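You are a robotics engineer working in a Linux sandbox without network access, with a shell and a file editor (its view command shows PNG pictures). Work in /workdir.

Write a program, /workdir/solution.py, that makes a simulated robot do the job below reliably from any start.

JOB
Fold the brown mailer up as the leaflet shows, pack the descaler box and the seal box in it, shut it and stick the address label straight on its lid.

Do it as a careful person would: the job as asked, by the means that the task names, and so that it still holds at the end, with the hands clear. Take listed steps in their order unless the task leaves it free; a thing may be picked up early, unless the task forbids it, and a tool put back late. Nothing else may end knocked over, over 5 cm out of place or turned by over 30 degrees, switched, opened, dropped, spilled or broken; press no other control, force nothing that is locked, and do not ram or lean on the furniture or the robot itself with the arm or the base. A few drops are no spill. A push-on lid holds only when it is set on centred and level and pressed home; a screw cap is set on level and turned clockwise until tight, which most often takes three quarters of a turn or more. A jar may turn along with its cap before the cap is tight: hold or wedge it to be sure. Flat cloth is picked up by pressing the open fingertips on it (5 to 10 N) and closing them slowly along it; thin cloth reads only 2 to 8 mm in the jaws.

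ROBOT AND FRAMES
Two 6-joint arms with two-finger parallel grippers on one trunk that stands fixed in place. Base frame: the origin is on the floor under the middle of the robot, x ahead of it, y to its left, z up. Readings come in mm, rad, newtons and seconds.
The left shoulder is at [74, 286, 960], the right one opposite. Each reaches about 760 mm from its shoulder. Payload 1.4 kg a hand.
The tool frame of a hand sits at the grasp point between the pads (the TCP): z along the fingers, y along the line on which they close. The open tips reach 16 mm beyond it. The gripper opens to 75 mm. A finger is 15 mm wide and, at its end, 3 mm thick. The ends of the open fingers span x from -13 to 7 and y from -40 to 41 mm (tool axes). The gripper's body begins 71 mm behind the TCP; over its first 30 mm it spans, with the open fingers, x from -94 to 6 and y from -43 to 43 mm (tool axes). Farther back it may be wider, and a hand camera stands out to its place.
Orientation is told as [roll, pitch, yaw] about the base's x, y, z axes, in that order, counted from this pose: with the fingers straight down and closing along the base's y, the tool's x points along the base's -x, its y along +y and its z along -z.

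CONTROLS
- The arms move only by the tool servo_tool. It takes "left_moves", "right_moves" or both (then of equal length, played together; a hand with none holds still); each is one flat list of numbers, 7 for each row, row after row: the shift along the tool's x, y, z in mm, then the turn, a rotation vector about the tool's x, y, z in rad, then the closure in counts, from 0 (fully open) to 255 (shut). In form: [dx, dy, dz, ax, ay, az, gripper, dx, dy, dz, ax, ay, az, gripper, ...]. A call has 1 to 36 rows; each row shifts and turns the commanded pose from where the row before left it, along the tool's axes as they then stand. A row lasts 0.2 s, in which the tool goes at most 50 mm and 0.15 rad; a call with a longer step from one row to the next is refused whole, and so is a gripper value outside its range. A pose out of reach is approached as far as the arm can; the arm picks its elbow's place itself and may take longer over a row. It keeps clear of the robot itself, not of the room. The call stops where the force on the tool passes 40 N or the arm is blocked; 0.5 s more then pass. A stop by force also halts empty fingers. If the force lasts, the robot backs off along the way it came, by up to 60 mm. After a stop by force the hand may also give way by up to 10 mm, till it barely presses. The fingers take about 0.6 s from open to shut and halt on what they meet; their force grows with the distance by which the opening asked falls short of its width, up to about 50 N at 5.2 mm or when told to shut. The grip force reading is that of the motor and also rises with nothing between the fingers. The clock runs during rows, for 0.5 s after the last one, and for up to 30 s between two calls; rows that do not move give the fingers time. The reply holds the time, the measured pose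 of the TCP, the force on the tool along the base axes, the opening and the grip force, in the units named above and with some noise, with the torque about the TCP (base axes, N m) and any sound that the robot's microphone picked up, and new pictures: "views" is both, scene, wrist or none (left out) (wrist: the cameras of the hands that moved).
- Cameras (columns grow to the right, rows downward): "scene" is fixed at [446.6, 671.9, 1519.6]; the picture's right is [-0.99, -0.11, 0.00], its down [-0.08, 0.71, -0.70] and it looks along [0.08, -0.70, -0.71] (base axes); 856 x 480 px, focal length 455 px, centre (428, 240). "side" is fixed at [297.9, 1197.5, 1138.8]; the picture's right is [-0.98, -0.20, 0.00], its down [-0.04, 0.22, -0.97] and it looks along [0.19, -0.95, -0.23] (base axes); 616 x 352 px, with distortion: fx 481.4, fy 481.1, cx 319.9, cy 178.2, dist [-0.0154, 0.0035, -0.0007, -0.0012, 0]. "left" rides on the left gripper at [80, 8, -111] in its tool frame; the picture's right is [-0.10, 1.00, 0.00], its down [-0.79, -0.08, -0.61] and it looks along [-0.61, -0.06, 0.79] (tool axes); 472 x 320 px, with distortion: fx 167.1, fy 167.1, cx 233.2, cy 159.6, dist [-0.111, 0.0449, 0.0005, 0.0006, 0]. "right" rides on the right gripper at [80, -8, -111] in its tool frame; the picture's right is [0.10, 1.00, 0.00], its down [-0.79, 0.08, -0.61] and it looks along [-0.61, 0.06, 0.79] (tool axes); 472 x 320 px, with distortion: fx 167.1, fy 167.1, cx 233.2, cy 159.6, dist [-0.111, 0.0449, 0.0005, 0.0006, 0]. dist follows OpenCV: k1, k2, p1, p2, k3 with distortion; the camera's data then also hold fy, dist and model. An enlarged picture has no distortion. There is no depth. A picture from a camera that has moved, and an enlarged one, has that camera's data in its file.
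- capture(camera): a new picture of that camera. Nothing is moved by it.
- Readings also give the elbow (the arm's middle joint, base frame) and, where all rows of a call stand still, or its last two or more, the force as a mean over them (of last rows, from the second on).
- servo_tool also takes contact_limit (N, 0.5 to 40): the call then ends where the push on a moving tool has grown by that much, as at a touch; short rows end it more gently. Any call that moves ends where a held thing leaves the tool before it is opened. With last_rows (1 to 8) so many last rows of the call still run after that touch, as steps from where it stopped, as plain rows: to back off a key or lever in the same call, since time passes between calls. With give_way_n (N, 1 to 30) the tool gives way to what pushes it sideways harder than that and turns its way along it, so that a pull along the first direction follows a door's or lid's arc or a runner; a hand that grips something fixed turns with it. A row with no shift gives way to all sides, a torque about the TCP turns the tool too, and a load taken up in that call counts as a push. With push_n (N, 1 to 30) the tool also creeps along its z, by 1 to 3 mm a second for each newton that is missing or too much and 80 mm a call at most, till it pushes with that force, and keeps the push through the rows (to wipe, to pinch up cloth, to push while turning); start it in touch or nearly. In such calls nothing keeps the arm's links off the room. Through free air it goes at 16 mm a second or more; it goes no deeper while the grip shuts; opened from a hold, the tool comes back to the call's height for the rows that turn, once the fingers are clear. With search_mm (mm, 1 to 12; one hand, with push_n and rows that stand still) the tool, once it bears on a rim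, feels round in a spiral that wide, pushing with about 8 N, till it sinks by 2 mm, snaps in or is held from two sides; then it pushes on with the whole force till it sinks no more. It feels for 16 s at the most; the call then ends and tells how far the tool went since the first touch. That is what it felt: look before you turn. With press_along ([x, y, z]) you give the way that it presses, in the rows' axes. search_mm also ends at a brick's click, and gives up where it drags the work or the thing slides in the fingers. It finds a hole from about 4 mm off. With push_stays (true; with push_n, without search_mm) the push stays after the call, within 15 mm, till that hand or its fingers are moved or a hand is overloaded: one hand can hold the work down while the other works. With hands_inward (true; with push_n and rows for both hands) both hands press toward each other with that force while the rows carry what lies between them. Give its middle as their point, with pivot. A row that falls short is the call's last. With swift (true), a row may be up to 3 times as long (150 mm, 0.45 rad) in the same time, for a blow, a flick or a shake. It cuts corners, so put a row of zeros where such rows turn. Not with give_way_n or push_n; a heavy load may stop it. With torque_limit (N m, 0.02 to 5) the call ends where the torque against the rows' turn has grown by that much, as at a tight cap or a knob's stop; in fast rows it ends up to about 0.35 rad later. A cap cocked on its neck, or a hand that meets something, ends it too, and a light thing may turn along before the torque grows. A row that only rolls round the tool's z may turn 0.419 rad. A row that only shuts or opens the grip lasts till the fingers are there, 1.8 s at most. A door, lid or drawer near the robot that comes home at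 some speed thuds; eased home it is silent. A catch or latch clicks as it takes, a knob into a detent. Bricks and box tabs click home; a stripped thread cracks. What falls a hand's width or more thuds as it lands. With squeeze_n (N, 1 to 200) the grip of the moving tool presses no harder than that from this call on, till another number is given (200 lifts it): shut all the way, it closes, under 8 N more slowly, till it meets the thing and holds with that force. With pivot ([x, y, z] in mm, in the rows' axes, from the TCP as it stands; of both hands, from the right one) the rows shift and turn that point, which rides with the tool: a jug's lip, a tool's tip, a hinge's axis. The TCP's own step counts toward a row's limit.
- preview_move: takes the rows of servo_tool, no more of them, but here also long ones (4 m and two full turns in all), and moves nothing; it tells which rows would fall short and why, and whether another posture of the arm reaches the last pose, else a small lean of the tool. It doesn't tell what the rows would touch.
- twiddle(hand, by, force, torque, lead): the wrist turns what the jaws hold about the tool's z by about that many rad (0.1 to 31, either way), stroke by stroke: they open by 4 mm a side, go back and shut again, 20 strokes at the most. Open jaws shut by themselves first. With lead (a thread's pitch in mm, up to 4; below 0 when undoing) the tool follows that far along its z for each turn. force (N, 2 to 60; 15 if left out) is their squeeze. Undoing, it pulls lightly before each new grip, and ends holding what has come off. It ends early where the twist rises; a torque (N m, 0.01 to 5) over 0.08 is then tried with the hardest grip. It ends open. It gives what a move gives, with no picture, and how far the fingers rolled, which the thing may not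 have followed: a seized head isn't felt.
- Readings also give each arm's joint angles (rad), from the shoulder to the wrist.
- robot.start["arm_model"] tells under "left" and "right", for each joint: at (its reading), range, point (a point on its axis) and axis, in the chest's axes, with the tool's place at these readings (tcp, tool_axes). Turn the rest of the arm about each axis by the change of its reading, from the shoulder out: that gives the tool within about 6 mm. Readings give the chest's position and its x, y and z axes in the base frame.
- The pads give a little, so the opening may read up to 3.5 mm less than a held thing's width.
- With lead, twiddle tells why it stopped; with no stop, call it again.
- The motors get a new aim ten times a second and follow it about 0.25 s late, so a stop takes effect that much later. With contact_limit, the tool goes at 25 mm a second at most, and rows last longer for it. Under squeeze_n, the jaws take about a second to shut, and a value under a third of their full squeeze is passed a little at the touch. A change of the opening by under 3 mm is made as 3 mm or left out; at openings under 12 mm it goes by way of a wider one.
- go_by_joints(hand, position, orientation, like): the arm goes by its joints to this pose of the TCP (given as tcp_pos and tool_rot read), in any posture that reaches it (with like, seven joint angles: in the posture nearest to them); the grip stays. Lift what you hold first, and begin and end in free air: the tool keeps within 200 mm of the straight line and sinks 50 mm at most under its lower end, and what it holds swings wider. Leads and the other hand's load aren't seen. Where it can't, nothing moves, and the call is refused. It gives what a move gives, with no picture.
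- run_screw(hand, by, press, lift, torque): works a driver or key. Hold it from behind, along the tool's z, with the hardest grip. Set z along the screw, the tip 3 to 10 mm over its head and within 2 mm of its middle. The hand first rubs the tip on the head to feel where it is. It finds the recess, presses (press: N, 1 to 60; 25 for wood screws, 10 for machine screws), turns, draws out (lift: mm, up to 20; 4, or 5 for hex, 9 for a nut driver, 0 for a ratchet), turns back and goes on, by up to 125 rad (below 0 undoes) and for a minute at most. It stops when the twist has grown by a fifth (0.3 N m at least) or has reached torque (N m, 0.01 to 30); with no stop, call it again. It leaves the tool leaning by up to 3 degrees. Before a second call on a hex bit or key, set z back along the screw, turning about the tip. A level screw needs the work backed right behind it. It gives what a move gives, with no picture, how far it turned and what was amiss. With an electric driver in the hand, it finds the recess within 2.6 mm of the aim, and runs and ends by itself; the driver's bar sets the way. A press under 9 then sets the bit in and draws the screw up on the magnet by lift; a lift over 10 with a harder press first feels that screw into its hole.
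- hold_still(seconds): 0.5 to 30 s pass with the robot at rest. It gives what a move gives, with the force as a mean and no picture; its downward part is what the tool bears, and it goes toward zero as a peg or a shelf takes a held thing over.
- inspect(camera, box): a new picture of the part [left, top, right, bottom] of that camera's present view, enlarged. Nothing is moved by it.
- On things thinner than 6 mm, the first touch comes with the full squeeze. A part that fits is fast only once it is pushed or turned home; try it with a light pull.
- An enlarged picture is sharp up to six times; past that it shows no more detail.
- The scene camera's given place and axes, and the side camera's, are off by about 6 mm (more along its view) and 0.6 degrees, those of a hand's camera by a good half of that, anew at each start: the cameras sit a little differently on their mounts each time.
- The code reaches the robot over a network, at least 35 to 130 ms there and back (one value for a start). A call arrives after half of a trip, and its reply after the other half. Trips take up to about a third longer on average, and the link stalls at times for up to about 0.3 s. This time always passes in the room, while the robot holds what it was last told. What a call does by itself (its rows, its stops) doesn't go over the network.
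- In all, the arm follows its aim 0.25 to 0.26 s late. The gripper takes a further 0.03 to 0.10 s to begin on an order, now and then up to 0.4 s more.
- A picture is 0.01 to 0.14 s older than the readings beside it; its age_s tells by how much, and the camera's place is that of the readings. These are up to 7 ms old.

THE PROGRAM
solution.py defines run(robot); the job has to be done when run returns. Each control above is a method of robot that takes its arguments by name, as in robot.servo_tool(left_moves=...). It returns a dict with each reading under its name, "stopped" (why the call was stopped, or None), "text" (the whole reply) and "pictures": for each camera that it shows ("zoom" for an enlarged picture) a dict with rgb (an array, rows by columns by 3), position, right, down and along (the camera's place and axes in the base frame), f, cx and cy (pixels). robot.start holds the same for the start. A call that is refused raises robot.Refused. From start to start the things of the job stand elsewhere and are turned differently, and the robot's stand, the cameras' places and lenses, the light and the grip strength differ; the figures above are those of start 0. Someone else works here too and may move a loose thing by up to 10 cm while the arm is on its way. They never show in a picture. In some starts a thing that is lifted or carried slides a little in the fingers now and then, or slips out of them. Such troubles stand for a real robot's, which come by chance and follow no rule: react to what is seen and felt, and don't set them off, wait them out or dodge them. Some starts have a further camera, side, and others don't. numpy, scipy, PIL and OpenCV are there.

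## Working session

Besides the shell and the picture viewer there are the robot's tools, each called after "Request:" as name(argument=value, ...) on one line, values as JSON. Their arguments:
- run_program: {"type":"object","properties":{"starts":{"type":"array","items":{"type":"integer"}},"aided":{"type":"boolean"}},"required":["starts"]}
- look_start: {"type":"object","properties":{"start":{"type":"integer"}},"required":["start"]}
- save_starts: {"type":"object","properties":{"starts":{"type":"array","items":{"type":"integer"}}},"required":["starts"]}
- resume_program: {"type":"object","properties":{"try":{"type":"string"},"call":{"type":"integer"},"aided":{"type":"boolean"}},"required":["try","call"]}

Start 0 reads:
time_s: 0.0
left_tcp_pos: [270.9, 37.9, 969.8]
left_tool_rot: [0.0, -0.005, -0.002]
left_contact_force: [0.8, -0.1, -0.5]
left_ft_torque: [0.0, -0.02, 0.0]
left_finger_gap: 75.0
left_gripper_force: 0.0
left_joint angles: [0.801, 0.36, 0.0, 1.44, 1.34, 1.574, 0.799]
left_elbow: [138.2, 219.0, 1207.0]
right_tcp_pos: [225.6, -505.0, 994.2]
right_tool_rot: [-0.016, -0.002, 0.0]
right_contact_force: [0.0, 0.0, 0.0]
right_ft_torque: [-0.03, 0.0, -0.01]
right_finger_gap: 75.0
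right_gripper_force: 0.1
right_joint angles: [-0.77, 0.068, 0.0, 1.698, 1.361, 1.581, -0.768]
right_elbow: [87.0, -325.8, 1223.0]
chest position: [-0.0, 0.1, 960.0]
chest axes: [[1.0, 0.0004, 0.0], [-0.0004, 1.0, 0.0], [0.0, 0.0, 1.0]]
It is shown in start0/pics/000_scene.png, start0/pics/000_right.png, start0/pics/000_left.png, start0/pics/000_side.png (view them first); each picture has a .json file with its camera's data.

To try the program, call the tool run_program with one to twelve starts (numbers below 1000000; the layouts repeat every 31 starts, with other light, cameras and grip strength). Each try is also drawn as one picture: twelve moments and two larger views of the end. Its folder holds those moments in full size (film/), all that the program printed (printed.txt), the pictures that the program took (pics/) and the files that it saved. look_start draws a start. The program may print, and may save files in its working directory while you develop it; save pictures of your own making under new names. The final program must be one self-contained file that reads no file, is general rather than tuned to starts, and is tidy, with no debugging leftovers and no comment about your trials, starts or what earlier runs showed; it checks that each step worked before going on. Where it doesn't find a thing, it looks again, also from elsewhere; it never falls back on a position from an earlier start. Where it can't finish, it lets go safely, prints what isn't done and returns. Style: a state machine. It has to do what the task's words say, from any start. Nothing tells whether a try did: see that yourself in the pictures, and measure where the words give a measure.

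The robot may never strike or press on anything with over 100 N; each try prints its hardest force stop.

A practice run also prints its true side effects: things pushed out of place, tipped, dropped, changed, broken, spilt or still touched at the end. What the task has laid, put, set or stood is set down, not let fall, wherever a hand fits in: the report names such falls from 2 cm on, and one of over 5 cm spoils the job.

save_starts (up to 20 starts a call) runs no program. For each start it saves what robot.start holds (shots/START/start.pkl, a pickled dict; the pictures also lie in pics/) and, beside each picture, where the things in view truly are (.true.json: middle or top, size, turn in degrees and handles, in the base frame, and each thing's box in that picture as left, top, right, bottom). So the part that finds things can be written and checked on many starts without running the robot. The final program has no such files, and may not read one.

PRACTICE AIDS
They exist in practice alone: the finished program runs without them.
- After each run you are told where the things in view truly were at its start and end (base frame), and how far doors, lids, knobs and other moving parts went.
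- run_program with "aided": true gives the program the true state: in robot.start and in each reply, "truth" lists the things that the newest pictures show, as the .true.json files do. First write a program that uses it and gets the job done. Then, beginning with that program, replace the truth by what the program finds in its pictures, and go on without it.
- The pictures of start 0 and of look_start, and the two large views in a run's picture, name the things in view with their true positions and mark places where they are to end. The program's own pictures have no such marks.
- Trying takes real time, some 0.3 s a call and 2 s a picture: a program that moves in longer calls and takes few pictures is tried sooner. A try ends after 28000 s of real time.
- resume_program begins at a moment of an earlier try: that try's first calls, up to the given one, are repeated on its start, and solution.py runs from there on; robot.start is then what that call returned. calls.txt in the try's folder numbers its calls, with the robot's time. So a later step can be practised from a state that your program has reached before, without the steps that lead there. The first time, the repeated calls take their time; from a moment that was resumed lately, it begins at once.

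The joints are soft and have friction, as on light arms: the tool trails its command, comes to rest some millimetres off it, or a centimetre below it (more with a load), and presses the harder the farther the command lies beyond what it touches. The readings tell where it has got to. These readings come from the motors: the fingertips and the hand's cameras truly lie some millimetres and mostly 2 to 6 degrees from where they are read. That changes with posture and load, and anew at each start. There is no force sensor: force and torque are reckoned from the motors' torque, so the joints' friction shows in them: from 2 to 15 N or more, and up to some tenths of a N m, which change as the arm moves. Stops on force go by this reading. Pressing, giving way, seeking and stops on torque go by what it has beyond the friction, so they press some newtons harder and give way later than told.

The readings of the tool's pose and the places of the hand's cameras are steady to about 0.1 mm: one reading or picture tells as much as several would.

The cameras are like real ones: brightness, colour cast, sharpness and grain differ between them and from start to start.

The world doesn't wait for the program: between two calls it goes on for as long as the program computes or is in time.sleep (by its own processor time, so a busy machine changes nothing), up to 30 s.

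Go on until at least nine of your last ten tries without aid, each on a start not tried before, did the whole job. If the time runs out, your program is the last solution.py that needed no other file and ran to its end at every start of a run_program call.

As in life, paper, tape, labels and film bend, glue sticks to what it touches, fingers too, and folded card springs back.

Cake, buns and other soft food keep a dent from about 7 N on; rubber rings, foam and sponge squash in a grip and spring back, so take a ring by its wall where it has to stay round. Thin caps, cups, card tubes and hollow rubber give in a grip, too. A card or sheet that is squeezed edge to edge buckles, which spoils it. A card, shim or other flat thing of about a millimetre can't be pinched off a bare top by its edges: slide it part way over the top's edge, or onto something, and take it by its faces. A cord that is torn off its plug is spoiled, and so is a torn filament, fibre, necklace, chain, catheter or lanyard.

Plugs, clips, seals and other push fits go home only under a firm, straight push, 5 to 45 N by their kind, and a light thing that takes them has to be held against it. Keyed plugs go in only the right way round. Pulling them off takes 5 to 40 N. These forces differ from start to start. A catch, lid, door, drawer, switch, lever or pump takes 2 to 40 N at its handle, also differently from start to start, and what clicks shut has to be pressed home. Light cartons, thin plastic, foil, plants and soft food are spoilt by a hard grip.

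```bash
cd /workdir; ls -laR . | head -50; nproc; free -g; python3 -c "import cv2, numpy, scipy; print(cv2.__version__, numpy.__version__, scipy.__version__)"
```

```text
.:
total 16
drwxr-xr-x  4 agent agent 4096 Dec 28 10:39 .
drwxr-xr-x 22 root  root  4096 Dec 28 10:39 ..
drwxr-xr-x  2 agent agent 4096 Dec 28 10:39 pics
drwxr-xr-x  3 agent agent 4096 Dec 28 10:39 start0

./pics:
total 8
drwxr-xr-x 2 agent agent 4096 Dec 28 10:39 .
drwxr-xr-x 4 agent agent 4096 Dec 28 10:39 ..

./start0:
total 12
drwxr-xr-x 3 agent agent 4096 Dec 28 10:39 .
drwxr-xr-x 4 agent agent 4096 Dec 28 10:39 ..
drwxr-xr-x 2 agent agent 4096 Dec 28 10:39 pics

./start0/pics:
total 1388
drwxr-xr-x 2 agent agent   4096 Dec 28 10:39 .
drwxr-xr-x 3 agent agent   4096 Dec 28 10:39 ..
-rw-r--r-- 1 agent agent    271 Jan  1  1970 000_left.json
-rw-r--r-- 1 agent agent 215878 Jan  1  1970 000_left.png
-rw-r--r-- 1 agent agent    274 Jan  1  1970 000_right.json
-rw-r--r-- 1 agent agent 240098 Jan  1  1970 000_right.png
-rw-r--r-- 1 agent agent    196 Jan  1  1970 000_scene.json
-rw-r--r-- 1 agent agent 631496 Jan  1  1970 000_scene.png
-rw-r--r-- 1 agent agent    278 Jan  1  1970 000_side.json
-rw-r--r-- 1 agent agent 299298 Jan  1  1970 000_side.png
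2
               total        used        free      shared  buff/cache   available
Mem:               3           0           3           0           0           3
Swap:              0           0           0
4.12.0 2.3.5 1.16.1
```

View /workdir/start0/pics/000_scene.png

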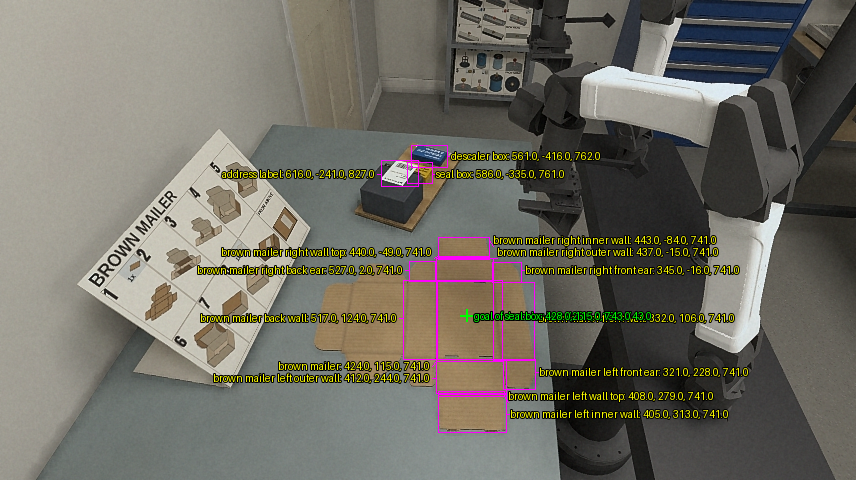

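View /workdir/start0/pics/000_right.png

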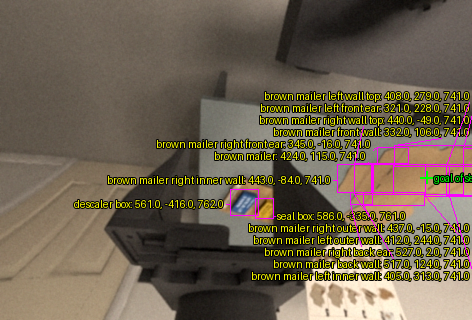

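View /workdir/start0/pics/000_left.png

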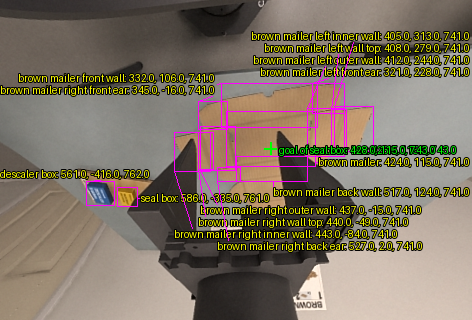

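View /workdir/start0/pics/000_side.png

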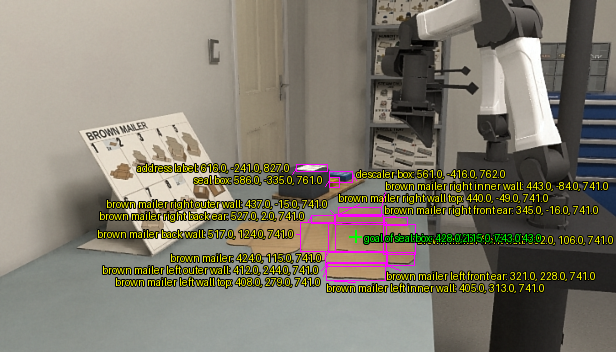

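Request:
save_starts(starts=[0,1,2,3,4,5,6,7,8,9,10,11,12,13,14,15,16,17,18,19])

```text
shots/0: start.pkl, pics/000_scene.true.json, pics/000_right.true.json, pics/000_left.true.json, pics/000_side.true.json
shots/1: start.pkl, pics/000_scene.true.json, pics/000_right.true.json, pics/000_left.true.json, pics/000_side.true.json
shots/2: start.pkl, pics/000_scene.true.json, pics/000_right.true.json, pics/000_left.true.json, pics/000_side.true.json
shots/3: start.pkl, pics/000_scene.true.json, pics/000_right.true.json, pics/000_left.true.json, pics/000_side.true.json
shots/4: start.pkl, pics/000_scene.true.json, pics/000_right.true.json, pics/000_left.true.json, pics/000_side.true.json
shots/5: start.pkl, pics/000_scene.true.json, pics/000_right.true.json, pics/000_left.true.json, pics/000_side.true.json
shots/6: start.pkl, pics/000_scene.true.json, pics/000_right.true.json, pics/000_left.true.json, pics/000_side.true.json
shots/7: start.pkl, pics/000_scene.true.json, pics/000_right.true.json, pics/000_left.true.json, pics/000_side.true.json
shots/8: start.pkl, pics/000_scene.true.json, pics/000_right.true.json, pics/000_left.true.json, pics/000_side.true.json
shots/9: start.pkl, pics/000_scene.true.json, pics/000_right.true.json, pics/000_left.true.json, pics/000_side.true.json
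shots/10: start.pkl, pics/000_scene.true.json, pics/000_right.true.json, pics/000_left.true.json, pics/000_side.true.json
shots/11: start.pkl, pics/000_scene.true.json, pics/000_right.true.json, pics/000_left.true.json, pics/000_side.true.json
shots/12: start.pkl, pics/000_scene.true.json, pics/000_right.true.json, pics/000_left.true.json, pics/000_side.true.json
shots/13: start.pkl, pics/000_scene.true.json, pics/000_right.true.json, pics/000_left.true.json, pics/000_side.true.json
shots/14: start.pkl, pics/000_scene.true.json, pics/000_right.true.json, pics/000_left.true.json, pics/000_side.true.json
shots/15: start.pkl, pics/000_scene.true.json, pics/000_right.true.json, pics/000_left.true.json, pics/000_side.true.json
shots/16: start.pkl, pics/000_scene.true.json, pics/000_right.true.json, pics/000_left.true.json, pics/000_side.true.json
shots/17: start.pkl, pics/000_scene.true.json, pics/000_right.true.json, pics/000_left.true.json, pics/000_side.true.json
shots/18: start.pkl, pics/000_scene.true.json, pics/000_right.true.json, pics/000_left.true.json, pics/000_side.true.json
shots/19: start.pkl, pics/000_scene.true.json, pics/000_right.true.json, pics/000_left.true.json, pics/000_side.true.json
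```

```bash
cd /workdir; cat start0/pics/*.json; ls -R shots | head -40
```

```text
{"position": [190.3, 46.8, 1080.8], "right": [0.0999, 0.995, 0.001], "down": [0.7841, -0.0794, 0.6155], "along": [0.6125, -0.0606, -0.7882], "f": 167.1, "cx": 233.2, "cy": 159.6, "fy": 167.1, "dist": [-0.111, 0.0449, 0.0005, 0.0006, 0], "model": "radial", "age_s": 0.021}{"position": [144.4, -510.6, 1104.6], "right": [-0.0977, 0.9951, -0.0165], "down": [0.786, 0.0873, 0.6121], "along": [0.6105, 0.0468, -0.7907], "f": 167.1, "cx": 233.2, "cy": 159.6, "fy": 167.1, "dist": [-0.111, 0.0449, 0.0005, 0.0006, 0], "model": "radial", "age_s": 0.049}{"position": [446.6, 671.9, 1519.6], "right": [-0.994, -0.1092, 0.0], "down": [-0.0777, 0.7075, -0.7025], "along": [0.0767, -0.6983, -0.7117], "f": 455.2, "cx": 428.0, "cy": 240.0, "age_s": 0.017}{"position": [297.9, 1197.5, 1138.8], "right": [-0.9805, -0.1964, 0.0], "down": [-0.0448, 0.2237, -0.9736], "along": [0.1912, -0.9547, -0.2281], "f": 481.4, "cx": 319.9, "cy": 178.2, "fy": 481.1, "dist": [-0.0154, 0.0035, -0.0007, -0.0012, 0], "model": "radial", "age_s": 0.036}shots:
0
1
10
11
12
13
14
15
16
17
18
19
2
3
4
5
6
7
8
9

shots/0:
pics
start.pkl

shots/0/pics:
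000_left.json
000_left.png
000_left.true.json
000_right.json
000_right.png
000_right.true.json
000_scene.json
000_scene.png
000_scene.true.json
000_side.json
000_side.png
000_side.true.json
```

```bash
cd /workdir; cat shots/0/pics/000_scene.true.json; echo; python3 -c "
import pickle
s=pickle.load(open('shots/0/start.pkl','rb'))
for k,v in s.items():
    if k=='pictures':
        for c,p in v.items(): print(c,{a:(b if a!='rgb' else b.shape) for a,b in p.items()})
    else: print(k,v)
"
```

```text
{"time_s": 0.0, "things": [{"name": "brown mailer", "centre": [424.0, 115.0, 741.0], "size": [196.0, 123.0, 3.0], "yaw": -84.0, "tilt": 0, "foot_top_z": [740.0, 743.0], "box": [436, 280, 502, 361]}, {"name": "descaler box", "centre": [561.0, -416.0, 762.0], "size": [90.0, 50.0, 20.0], "yaw": -17.0, "tilt": 0, "foot_top_z": [752.0, 772.0], "box": [411, 145, 447, 167]}, {"name": "brown mailer inside", "top": [428.0, 115.0, 743.0], "size": [152.0, 96.0], "yaw": -84.0}, {"name": "seal box", "centre": [586.0, -335.0, 761.0], "size": [75.0, 46.0, 18.0], "yaw": -17.0, "tilt": 0, "foot_top_z": [752.0, 770.0], "box": [407, 162, 432, 183]}, {"name": "address label", "centre": [616.0, -241.0, 827.0], "size": [60.0, 90.0, 0.0], "yaw": -17.0, "tilt": 0, "foot_top_z": [826.0, 828.0], "box": [381, 160, 418, 186]}, {"name": "brown mailer right front ear", "centre": [345.0, -16.0, 741.0], "handles": [[351.0, -38.0, 741.0]], "moves": "turns", "axis": [-1.0, -0.1, 0.0], "pivot": [340.0, 11.0, 741.0], "now": -0.0, "shut_open": [90.0, 0.0], "box": [492, 262, 521, 282]}, {"name": "brown mailer front wall", "centre": [332.0, 106.0, 741.0], "moves": "turns", "axis": [-0.1, 1.0, 0.0], "pivot": [363.0, 109.0, 741.0], "now": 0.0, "shut_open": [90.0, 0.0], "box": [493, 282, 534, 360]}, {"name": "brown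 mailer right outer wall", "centre": [437.0, -15.0, 741.0], "moves": "turns", "axis": [-1.0, -0.1, 0.0], "pivot": [434.0, 17.0, 741.0], "now": 0.0, "shut_open": [90.0, 0.0], "box": [436, 258, 493, 281]}, {"name": "brown mailer right wall top", "centre": [440.0, -49.0, 741.0], "moves": "turns", "axis": [-1.0, -0.1, 0.0], "pivot": [440.0, -46.0, 741.0], "now": 0.0, "shut_open": [90.0, 0.0], "box": [438, 256, 489, 259]}, {"name": "brown mailer left front ear", "centre": [321.0, 228.0, 741.0], "handles": [[323.0, 250.0, 741.0]], "moves": "turns", "axis": [1.0, 0.1, 0.0], "pivot": [322.0, 200.0, 741.0], "now": -0.0, "shut_open": [90.0, 0.0], "box": [503, 359, 535, 389]}, {"name": "brown mailer right inner wall", "centre": [443.0, -84.0, 741.0], "handles": [[446.0, -107.0, 741.0]], "moves": "turns", "axis": [-1.0, -0.1, 0.0], "pivot": [440.0, -53.0, 741.0], "now": 0.0, "shut_open": [90.0, 0.0], "box": [438, 237, 489, 257]}, {"name": "brown mailer left outer wall", "centre": [412.0, 244.0, 741.0], "moves": "turns", "axis": [1.0, 0.1, 0.0], "pivot": [415.0, 212.0, 741.0], "now": 0.0, "shut_open": [90.0, 0.0], "box": [436, 359, 506, 393]}, {"name": "brown mailer right back ear", "centre": [527.0, 2.0, 741.0], "handles": [[525.0, -21.0, 741.0]], "moves": "turns", "axis": [-1.0, -0.1, 0.0], "pivot": [527.0, 29.0, 741.0], "now": 0.0, "shut_open": [90.0, 0.0], "box": [409, 261, 435, 281]}, {"name": "brown mailer back wall", "centre": [517.0, 124.0, 741.0], "moves": "turns", "axis": [0.1, -1.0, 0.0], "pivot": [485.0, 121.0, 741.0], "now": -0.0, "shut_open": [90.0, 0.0], "box": [403, 280, 437, 359]}, {"name": "brown mailer left wall top", "centre": [408.0, 279.0, 741.0], "moves": "turns", "axis": [1.0, 0.1, 0.0], "pivot": [409.0, 275.0, 741.0], "now": 0.0, "shut_open": [90.0, 0.0], "box":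 [438, 391, 504, 396]}, {"name": "brown mailer left inner wall", "centre": [405.0, 313.0, 741.0], "handles": [[403.0, 336.0, 741.0]], "moves": "turns", "axis": [1.0, 0.1, 0.0], "pivot": [408.0, 282.0, 741.0], "now": 0.0, "shut_open": [90.0, 0.0], "box": [438, 394, 506, 432]}]}
stopped None
text time_s: 0.0
left_tcp_pos: [270.9, 37.9, 969.8]
left_tool_rot: [0.0, -0.005, -0.002]
left_contact_force: [0.8, -0.1, -0.5]
left_ft_torque: [0.0, -0.02, 0.0]
left_finger_gap: 75.0
left_gripper_force: 0.0
left_joint angles: [0.801, 0.36, 0.0, 1.44, 1.34, 1.574, 0.799]
left_elbow: [138.2, 219.0, 1207.0]
right_tcp_pos: [225.6, -505.0, 994.2]
right_tool_rot: [-0.016, -0.002, 0.0]
right_contact_force: [0.0, 0.0, 0.0]
right_ft_torque: [-0.03, 0.0, -0.01]
right_finger_gap: 75.0
right_gripper_force: 0.1
right_joint angles: [-0.77, 0.068, 0.0, 1.698, 1.361, 1.581, -0.768]
right_elbow: [87.0, -325.8, 1223.0]
chest position: [-0.0, 0.1, 960.0]
chest axes: [[1.0, 0.0004, 0.0], [-0.0004, 1.0, 0.0], [0.0, 0.0, 1.0]]
time_s 0.0
left_tcp_pos [270.9, 37.9, 969.8]
left_tool_rot [0.0, -0.005, -0.002]
left_contact_force [0.8, -0.1, -0.5]
left_ft_torque [0.0, -0.02, 0.0]
left_finger_gap 75.0
left_gripper_force 0.0
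left_joint angles [0.801, 0.36, 0.0, 1.44, 1.34, 1.574, 0.799]
left_elbow [138.2, 219.0, 1207.0]
right_tcp_pos [225.6, -505.0, 994.2]
right_tool_rot [-0.016, -0.002, 0.0]
right_contact_force [0.0, 0.0, 0.0]
right_ft_torque [-0.03, 0.0, -0.01]
right_finger_gap 75.0
right_gripper_force 0.1
right_joint angles [-0.77, 0.068, 0.0, 1.698, 1.361, 1.581, -0.768]
right_elbow [87.0, -325.8, 1223.0]
chest position [-0.0, 0.1, 960.0]
chest axes [[1.0, 0.0004, 0.0], [-0.0004, 1.0, 0.0], [0.0, 0.0, 1.0]]
scene {'position': array([ 446.6,  671.9, 1519.6]), 'right': array([-0.994 , -0.1092,  0.    ]), 'down': array([-0.0777,  0.7075, -0.7025]), 'along': array([ 0.0767, -0.6983, -0.7117]), 'f': 455.2, 'cx': 428.0, 'cy': 240.0, 'age_s': 0.017, 'rgb': (480, 856, 3)}
right {'position': array([ 144.4, -510.6, 1104.6]), 'right': array([-0.0977,  0.9951, -0.0165]), 'down': array([0.786 , 0.0873, 0.6121]), 'along': array([ 0.6105,  0.0468, -0.7907]), 'f': 167.1, 'cx': 233.2, 'cy': 159.6, 'fy': 167.1, 'dist': array([-0.111 ,  0.0449,  0.0005,  0.0006,  0.    ]), 'model': 'radial', 'age_s': 0.049, 'rgb': (320, 472, 3)}
left {'position': array([ 190.3,   46.8, 1080.8]), 'right': array([0.0999, 0.995 , 0.001 ]), 'down': array([ 0.7841, -0.0794,  0.6155]), 'along': array([ 0.6125, -0.0606, -0.7882]), 'f': 167.1, 'cx': 233.2, 'cy': 159.6, 'fy': 167.1, 'dist': array([-0.111 ,  0.0449,  0.0005,  0.0006,  0.    ]), 'model': 'radial', 'age_s': 0.021, 'rgb': (320, 472, 3)}
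side {'position': array([ 297.9, 1197.5, 1138.8]), 'right': array([-0.9805, -0.1964,  0.    ]), 'down': array([-0.0448,  0.2237, -0.9736]), 'along': array([ 0.1912, -0.9547, -0.2281]), 'f': 481.4, 'cx': 319.9, 'cy': 178.2, 'fy': 481.1, 'dist': array([-0.0154,  0.0035, -0.0007, -0.0012,  0.    ]), 'model': 'radial', 'age_s': 0.036, 'rgb': (352, 616, 3)}
arm_model {'left': {'at': [0.80146, 0.35954, 0.0, 1.4392, 1.33989, 1.57481, 0.79866], 'range': [[-2.58309, 3.01942], [-1.53589, 2.05949], [0.0, 0.0], [0.03491, 3.05433], [-1.53589, 1.53589], [0.03491, 3.10669], [-2.05949, 2.05949]], 'point': [[60.0, 300.0, -40.9], [73.9, 285.6, 0.0], [73.9, 285.6, 0.0], [138.5, 218.9, 247.1], [314.0, 37.7, 250.2], [341.6, 9.2, 176.3], [314.3, 37.6, 140.9]], 'axis': [[0.0, 0.0, -1.0], [0.7184, 0.6956, 0.0], [0.0, 0.0, 0.0], [0.7184, 0.6956, 0.0], [0.7184, 0.6956, 0.0], [0.6956, -0.7184, 0.003], [-0.005, -0.0007, 1.0]], 'slides': [False, False, False, False, False, False, False], 'tcp': [271.0, 37.8, 9.7], 'tool_axes': [[-1.0, 0.0029, -0.005], [0.0029, 1.0, 0.0007], [0.005, 0.0007, -1.0]]}, 'right': {'at': [-0.76934, 0.06807, 0.0, 1.69908, 1.36171, 1.58109, -0.76882], 'range': [[-2.58309, 3.01942], [-1.53589, 2.05949], [0.0, 0.0], [0.03491, 3.05433], [-1.53589, 1.53589], [0.03491, 3.10669], [-2.05949, 2.05949]], 'point': [[60.0, -300.0, -40.9], [74.4, -313.9, 0.0], [74.4, -313.9, 0.0], [87.3, -326.4, 263.4], [268.3, -501.7, 274.5], [297.4, -529.8, 201.0], [269.0, -502.9, 165.2]], 'axis': [[0.0, 0.0, 1.0], [0.6956, 0.7184, 0.0], [0.0, 0.0, 0.0], [0.6956, 0.7184, 0.0], [0.6956, 0.7184, 0.0], [-0.7183, 0.6956, -0.0128], [0.002, -0.0163, -0.9999]], 'slides': [False, False, False, False, False, False, False], 'tcp': [225.3, -505.0, 34.1], 'tool_axes': [[-1.0, 0.0005, -0.002], [0.0006, 0.9999, -0.0163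], [0.002, -0.0163, -0.9999]]}}
```

View /workdir/shots/0/pics/000_scene.png

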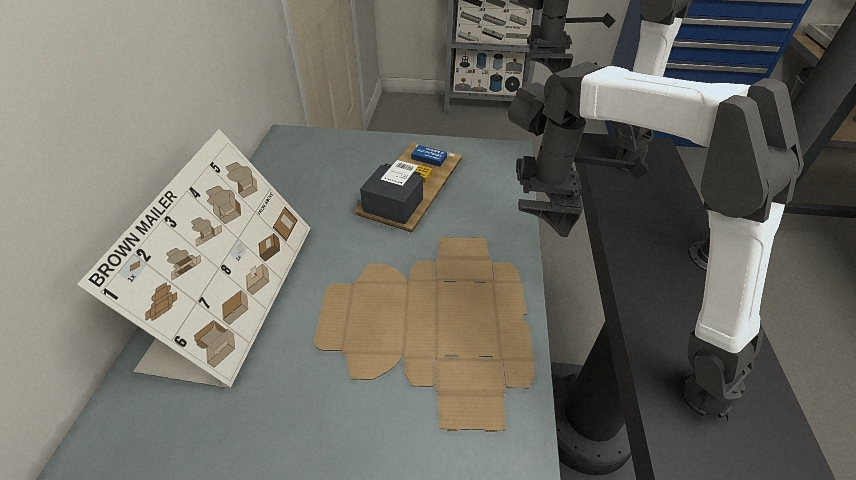

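Request:
save_starts(starts=[20,21,22,23,24,25,26,27,28,29,30,31,32,33,34,35,36,37,38,39])

```text
shots/20: start.pkl, pics/000_scene.true.json, pics/000_right.true.json, pics/000_left.true.json, pics/000_side.true.json
shots/21: start.pkl, pics/000_scene.true.json, pics/000_right.true.json, pics/000_left.true.json, pics/000_side.true.json
shots/22: start.pkl, pics/000_scene.true.json, pics/000_right.true.json, pics/000_left.true.json, pics/000_side.true.json
shots/23: start.pkl, pics/000_scene.true.json, pics/000_right.true.json, pics/000_left.true.json, pics/000_side.true.json
shots/24: start.pkl, pics/000_scene.true.json, pics/000_right.true.json, pics/000_left.true.json, pics/000_side.true.json
shots/25: start.pkl, pics/000_scene.true.json, pics/000_right.true.json, pics/000_left.true.json, pics/000_side.true.json
shots/26: start.pkl, pics/000_scene.true.json, pics/000_right.true.json, pics/000_left.true.json, pics/000_side.true.json
shots/27: start.pkl, pics/000_scene.true.json, pics/000_right.true.json, pics/000_left.true.json, pics/000_side.true.json
shots/28: start.pkl, pics/000_scene.true.json, pics/000_right.true.json, pics/000_left.true.json, pics/000_side.true.json
shots/29: start.pkl, pics/000_scene.true.json, pics/000_right.true.json, pics/000_left.true.json, pics/000_side.true.json
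shots/30: start.pkl, pics/000_scene.true.json, pics/000_right.true.json, pics/000_left.true.json, pics/000_side.true.json
shots/31: start.pkl, pics/000_scene.true.json, pics/000_right.true.json, pics/000_left.true.json, pics/000_side.true.json
shots/32: start.pkl, pics/000_scene.true.json, pics/000_right.true.json, pics/000_left.true.json, pics/000_side.true.json
shots/33: start.pkl, pics/000_scene.true.json, pics/000_right.true.json, pics/000_left.true.json, pics/000_side.true.json
shots/34: start.pkl, pics/000_scene.true.json, pics/000_right.true.json, pics/000_left.true.json, pics/000_side.true.json
shots/35: start.pkl, pics/000_scene.true.json, pics/000_right.true.json, pics/000_left.true.json, pics/000_side.true.json
shots/36: start.pkl, pics/000_scene.true.json, pics/000_right.true.json, pics/000_left.true.json, pics/000_side.true.json
shots/37: start.pkl, pics/000_scene.true.json, pics/000_right.true.json, pics/000_left.true.json, pics/000_side.true.json
shots/38: start.pkl, pics/000_scene.true.json, pics/000_right.true.json, pics/000_left.true.json, pics/000_side.true.json
shots/39: start.pkl, pics/000_scene.true.json, pics/000_right.true.json, pics/000_left.true.json, pics/000_side.true.json
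```

```bash
cd /workdir; cat > solution.py <<'EOF'
import numpy as np, cv2, json
def run(robot):
    print([m for m in dir(robot) if not m.startswith('__')])
    for cam,box in [('scene',[70,120,320,400]),('scene',[80,230,220,340]),('scene',[150,150,290,260]),('scene',[170,260,290,380]),('scene',[220,190,320,300]),('scene',[340,130,480,240]),('scene',[300,225,560,440]),('scene',[420,340,540,440]),('side',[70,110,260,270]),('side',[280,150,380,210])]:
        try:
            r=robot.inspect(camera=cam,box=box)
            p=r['pictures']['zoom']
            print(cam,box,{a:(b if a!='rgb' else b.shape) for a,b in p.items()})
            print(r['text'])
        except robot.Refused as e: print(e)
    print(json.dumps(robot.start.get('truth'),default=str))
EOF
python3 - <<'EOF'
import cv2,numpy as np
ims=[cv2.resize(cv2.imread(f'/workdir/shots/{i}/pics/000_scene.png'),(428,240),interpolation=cv2.INTER_AREA) for i in range(20)]
cv2.imwrite('/workdir/pics/m.png',np.vstack([np.hstack(ims[i*4:i*4+4]) for i in range(5)]))
EOF
```

```text
(no output)
```

Request:
run_program(starts=[0], aided=true)

```text
start 0: the program ran to its end; ended at 1 s after 10 calls; force stops 0; side effects: none; picture: runs/003_start0/film.png
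truly, at the start (base frame, mm): brown mailer middle [424.0, 115.0, 741.0], turned -84.0 degrees; descaler box middle [561.0, -416.0, 762.0], turned -17.0 degrees; brown mailer inside top [428.0, 115.0, 743.0], turned -84.0 degrees; seal box middle [586.0, -335.0, 761.0], turned -17.0 degrees; address label middle [616.0, -241.0, 827.0], turned -17.0 degrees; brown mailer right front ear middle [345.0, -16.0, 741.0], turned to -0.0 degrees (shut 90.0, open 0.0); brown mailer front wall middle [332.0, 106.0, 741.0], turned to 0.0 degrees (shut 90.0, open 0.0); brown mailer right outer wall middle [437.0, -15.0, 741.0], turned to 0.0 degrees (shut 90.0, open 0.0); brown mailer right wall top middle [440.0, -49.0, 741.0], turned to 0.0 degrees (shut 90.0, open 0.0); brown mailer left front ear middle [321.0, 228.0, 741.0], turned to -0.0 degrees (shut 90.0, open 0.0); brown mailer right inner wall middle [443.0, -84.0, 741.0], turned to 0.0 degrees (shut 90.0, open 0.0); brown mailer left outer wall middle [412.0, 244.0, 741.0], turned to 0.0 degrees (shut 90.0, open 0.0); brown mailer right back ear middle [527.0, 2.0, 741.0], turned to 0.0 degrees (shut 90.0, open 0.0); brown mailer back wall middle [517.0, 124.0, 741.0], turned to -0.0 degrees (shut 90.0, open 0.0); brown mailer left wall top middle [408.0, 279.0, 741.0], turned to 0.0 degrees (shut 90.0, open 0.0); brown mailer left inner wall middle [405.0, 313.0, 741.0], turned to 0.0 degrees (shut 90.0, open 0.0)
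truly, at the end (base frame, mm): brown mailer middle [424.0, 115.0, 741.0], turned -84.0 degrees; descaler box middle [561.0, -416.0, 762.0], turned -17.0 degrees; brown mailer inside top [428.0, 115.0, 743.0], turned -84.0 degrees; seal box middle [586.0, -335.0, 761.0], turned -17.0 degrees; address label middle [616.0, -241.0, 827.0], turned -17.0 degrees; brown mailer right front ear middle [345.0, -16.0, 741.0], turned to -0.0 degrees (shut 90.0, open 0.0); brown mailer front wall middle [332.0, 106.0, 741.0], turned to 0.0 degrees (shut 90.0, open 0.0); brown mailer right outer wall middle [437.0, -15.0, 741.0], turned to 0.0 degrees (shut 90.0, open 0.0); brown mailer right wall top middle [440.0, -49.0, 741.0], turned to 0.0 degrees (shut 90.0, open 0.0); brown mailer left front ear middle [321.0, 228.0, 741.0], turned to -0.0 degrees (shut 90.0, open 0.0); brown mailer right inner wall middle [443.0, -84.0, 741.0], turned to 0.0 degrees (shut 90.0, open 0.0); brown mailer left outer wall middle [412.0, 244.0, 741.0], turned to 0.0 degrees (shut 90.0, open 0.0); brown mailer right back ear middle [527.0, 2.0, 741.0], turned to 0.0 degrees (shut 90.0, open 0.0); brown mailer back wall middle [517.0, 124.0, 741.0], turned to -0.0 degrees (shut 90.0, open 0.0); brown mailer left wall top middle [408.0, 279.0, 741.0], turned to 0.0 degrees (shut 90.0, open 0.0); brown mailer left inner wall middle [405.0, 313.0, 741.0], turned to 0.0 degrees (shut 90.0, open 0.0)
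truly, parts that move: brown mailer right front ear turns from 90 (shut) to 0 (open) degrees: -0 at the start, -0 to -0 on the way, -0 at the end; brown mailer front wall turns from 90 (shut) to 0 (open) degrees: 0 at the start, 0 to 0 on the way, 0 at the end; brown mailer right outer wall turns from 90 (shut) to 0 (open) degrees: 0 at the start, 0 to 0 on the way, 0 at the end; brown mailer right wall top turns from 90 (shut) to 0 (open) degrees: 0 at the start, 0 to 0 on the way, 0 at the end; brown mailer left front ear turns from 90 (shut) to 0 (open) degrees: -0 at the start, -0 to -0 on the way, -0 at the end; brown mailer right inner wall turns from 90 (shut) to 0 (open) degrees: 0 at the start, 0 to 0 on the way, 0 at the end; brown mailer left outer wall turns from 90 (shut) to 0 (open) degrees: 0 at the start, 0 to 0 on the way, 0 at the end; brown mailer right back ear turns from 90 (shut) to 0 (open) degrees: 0 at the start, 0 to 0 on the way, 0 at the end
e": [586.0, -335.0, 761.0], "size": [75.0, 46.0, 18.0], "yaw": -17.0, "tilt": 0, "foot_top_z": [752.0, 770.0]}, {"name": "address label", "centre": [616.0, -241.0, 827.0], "size": [60.0, 90.0, 0.0], "yaw": -17.0, "tilt": 0, "foot_top_z": [826.0, 828.0]}, {"name": "brown mailer right front ear", "centre": [345.0, -16.0, 741.0], "handles": [[351.0, -38.0, 741.0]], "moves": "turns", "axis": [-1.0, -0.1, 0.0], "pivot": [340.0, 11.0, 741.0], "now": -0.0, "shut_open": [90.0, 0.0]}, {"name": "brown mailer front wall", "centre": [332.0, 106.0, 741.0], "moves": "turns", "axis": [-0.1, 1.0, 0.0], "pivot": [363.0, 109.0, 741.0], "now": 0.0, "shut_open": [90.0, 0.0]}, {"name": "brown mailer right outer wall", "centre": [437.0, -15.0, 741.0], "moves": "turns", "axis": [-1.0, -0.1, 0.0], "pivot": [434.0, 17.0, 741.0],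 "now": 0.0, "shut_open": [90.0, 0.0]}, {"name": "brown mailer right wall top", "centre": [440.0, -49.0, 741.0], "moves": "turns", "axis": [-1.0, -0.1, 0.0], "pivot": [440.0, -46.0, 741.0], "now": 0.0, "shut_open": [90.0, 0.0]}, {"name": "brown mailer left front ear", "centre": [321.0, 228.0, 741.0], "handles": [[323.0, 250.0, 741.0]], "moves": "turns", "axis": [1.0, 0.1, 0.0], "pivot": [322.0, 200.0, 741.0], "now": -0.0, "shut_open": [90.0, 0.0]}, {"name": "brown mailer right inner wall", "centre": [443.0, -84.0, 741.0], "handles": [[446.0, -107.0, 741.0]], "moves": "turns", "axis": [-1.0, -0.1, 0.0], "pivot": [440.0, -53.0, 741.0], "now": 0.0, "shut_open": [90.0, 0.0]}, {"name": "brown mailer left outer wall", "centre": [412.0, 244.0, 741.0], "moves": "turns", "axis": [1.0, 0.1, 0.0], "pivot": [415.0, 212.0, 741.0], "now": 0.0, "shut_open": [90.0, 0.0]}, {"name": "brown mailer right back ear", "centre": [527.0, 2.0, 741.0], "handles": [[525.0, -21.0, 741.0]], "moves": "turns", "axis": [-1.0, -0.1, 0.0], "pivot": [527.0, 29.0, 741.0], "now": 0.0, "shut_open": [90.0, 0.0]}, {"name": "brown mailer back wall", "centre": [517.0, 124.0, 741.0], "moves": "turns", "axis": [0.1, -1.0, 0.0], "pivot": [485.0, 121.0, 741.0], "now": -0.0, "shut_open": [90.0, 0.0]}, {"name": "brown mailer left wall top", "centre": [408.0, 279.0, 741.0], "moves": "turns", "axis": [1.0, 0.1, 0.0], "pivot": [409.0, 275.0, 741.0], "now": 0.0, "shut_open": [90.0, 0.0]}, {"name": "brown mailer left inner wall", "centre": [405.0, 313.0, 741.0], "handles": [[403.0, 336.0, 741.0]], "moves": "turns", "axis": [1.0, 0.1, 0.0], "pivot": [408.0, 282.0, 741.0], "now": 0.0, "shut_open": [90.0, 0.0]}]
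```

View /workdir/pics/m.png

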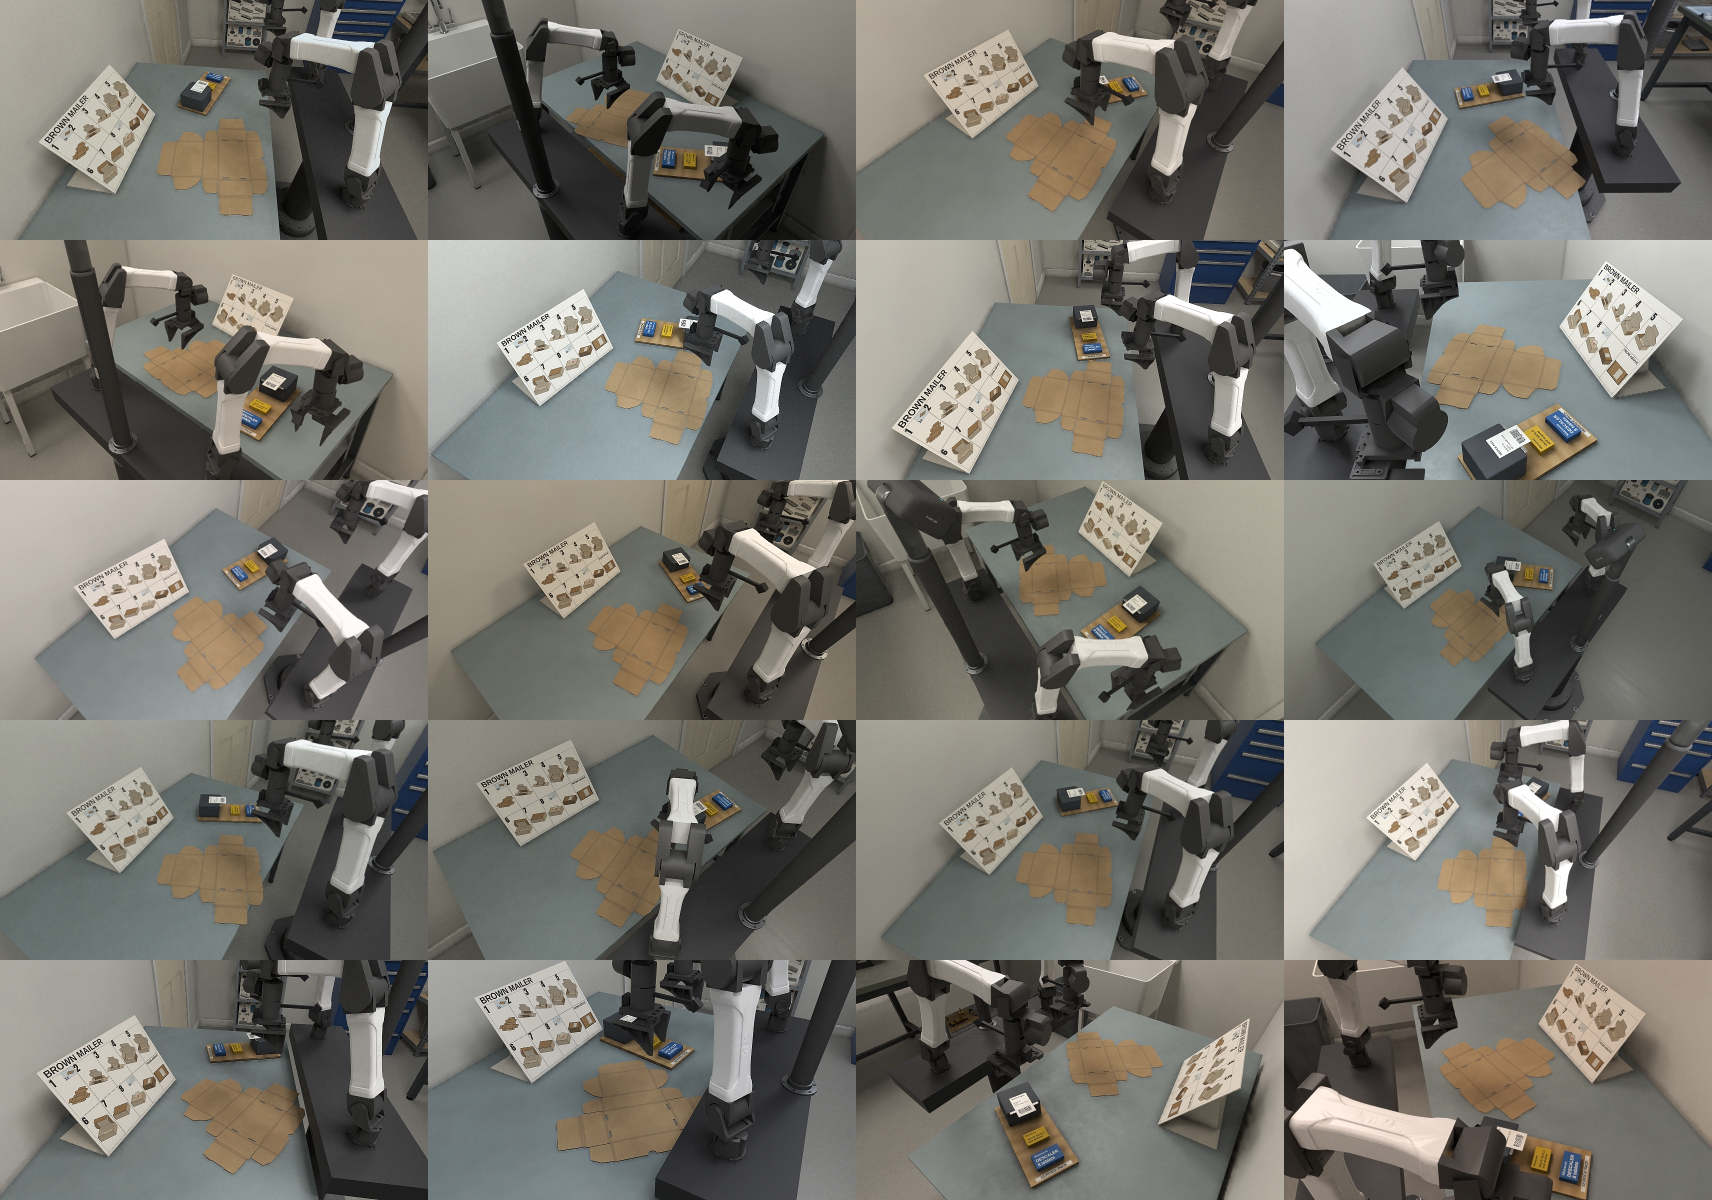

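```bash
cd /workdir; ls runs/003_start0 runs/003_start0/pics; cut -c1-600 runs/003_start0/printed.txt | head -8; cat runs/003_start0/calls.txt
```

```text
runs/003_start0:
calls.txt
film
film.png
pics
printed.txt
solution.py

runs/003_start0/pics:
000_left.json
000_left.png
000_right.json
000_right.png
000_scene.json
000_scene.png
000_side.json
000_side.png
001_zoom.json
001_zoom.png
002_zoom.json
002_zoom.png
003_zoom.json
003_zoom.png
004_zoom.json
004_zoom.png
005_zoom.json
005_zoom.png
006_zoom.json
006_zoom.png
007_zoom.json
007_zoom.png
008_zoom.json
008_zoom.png
009_zoom.json
009_zoom.png
010_zoom.json
010_zoom.png
['Refused', '_answer', '_n', 'start']
scene [70, 120, 320, 400] {'position': array([ 446.6,  671.9, 1519.6]), 'right': array([-0.994 , -0.1092,  0.    ]), 'down': array([-0.0777,  0.7075, -0.7025]), 'along': array([ 0.0767, -0.6983, -0.7117]), 'f': 780.4, 'cx': 733.7, 'cy': 205.7, 'age_s': 0.04, 'rgb': (480, 856, 3)}
1.71 times; it has an f, cx and cy of its own
scene [80, 230, 220, 340] {'position': array([ 446.6,  671.9, 1519.6]), 'right': array([-0.994 , -0.1092,  0.    ]), 'down': array([-0.0777,  0.7075, -0.7025]), 'along': array([ 0.0767, -0.6983, -0.7117]), 'f': 1986.4, 'cx': 1641.1, 'cy': 43.6, 'age_s': 0.047, 'rgb': (480, 856, 3)}
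4.36 times; it has an f, cx and cy of its own
scene [150, 150, 290, 260] {'position': array([ 446.6,  671.9, 1519.6]), 'right': array([-0.994 , -0.1092,  0.    ]), 'down': array([-0.0777,  0.7075, -0.7025]), 'along': array([ 0.0767, -0.6983, -0.7117]), 'f': 1986.4, 'cx': 1335.6, 'cy': 392.7, 'age_s': 0.021, 'rgb': (480, 856, 3)}
4.36 times; it has an f, cx and cy of its own
scene [170, 260, 290, 380] {'position': array([ 446.6,  671.9, 1519.6]), 'right': array([-0.994 , -0.1092,  0.    ]), 'down': array([-0.0777,  0.7075, -0.7025]), 'along': array([ 0.0767, -0.6983, -0.7117]), 'f': 1820.8, 'cx': 1220.0, 'cy': -80.0, 'age_s': 0.019, 'rgb': (480, 856, 3)}
1 0.1 s inspect
2 0.2 s inspect
3 0.4 s inspect
4 0.5 s inspect
5 0.6 s inspect
6 0.8 s inspect
7 0.9 s inspect
8 1.1 s inspect
9 1.2 s inspect
10 1.3 s inspect
```

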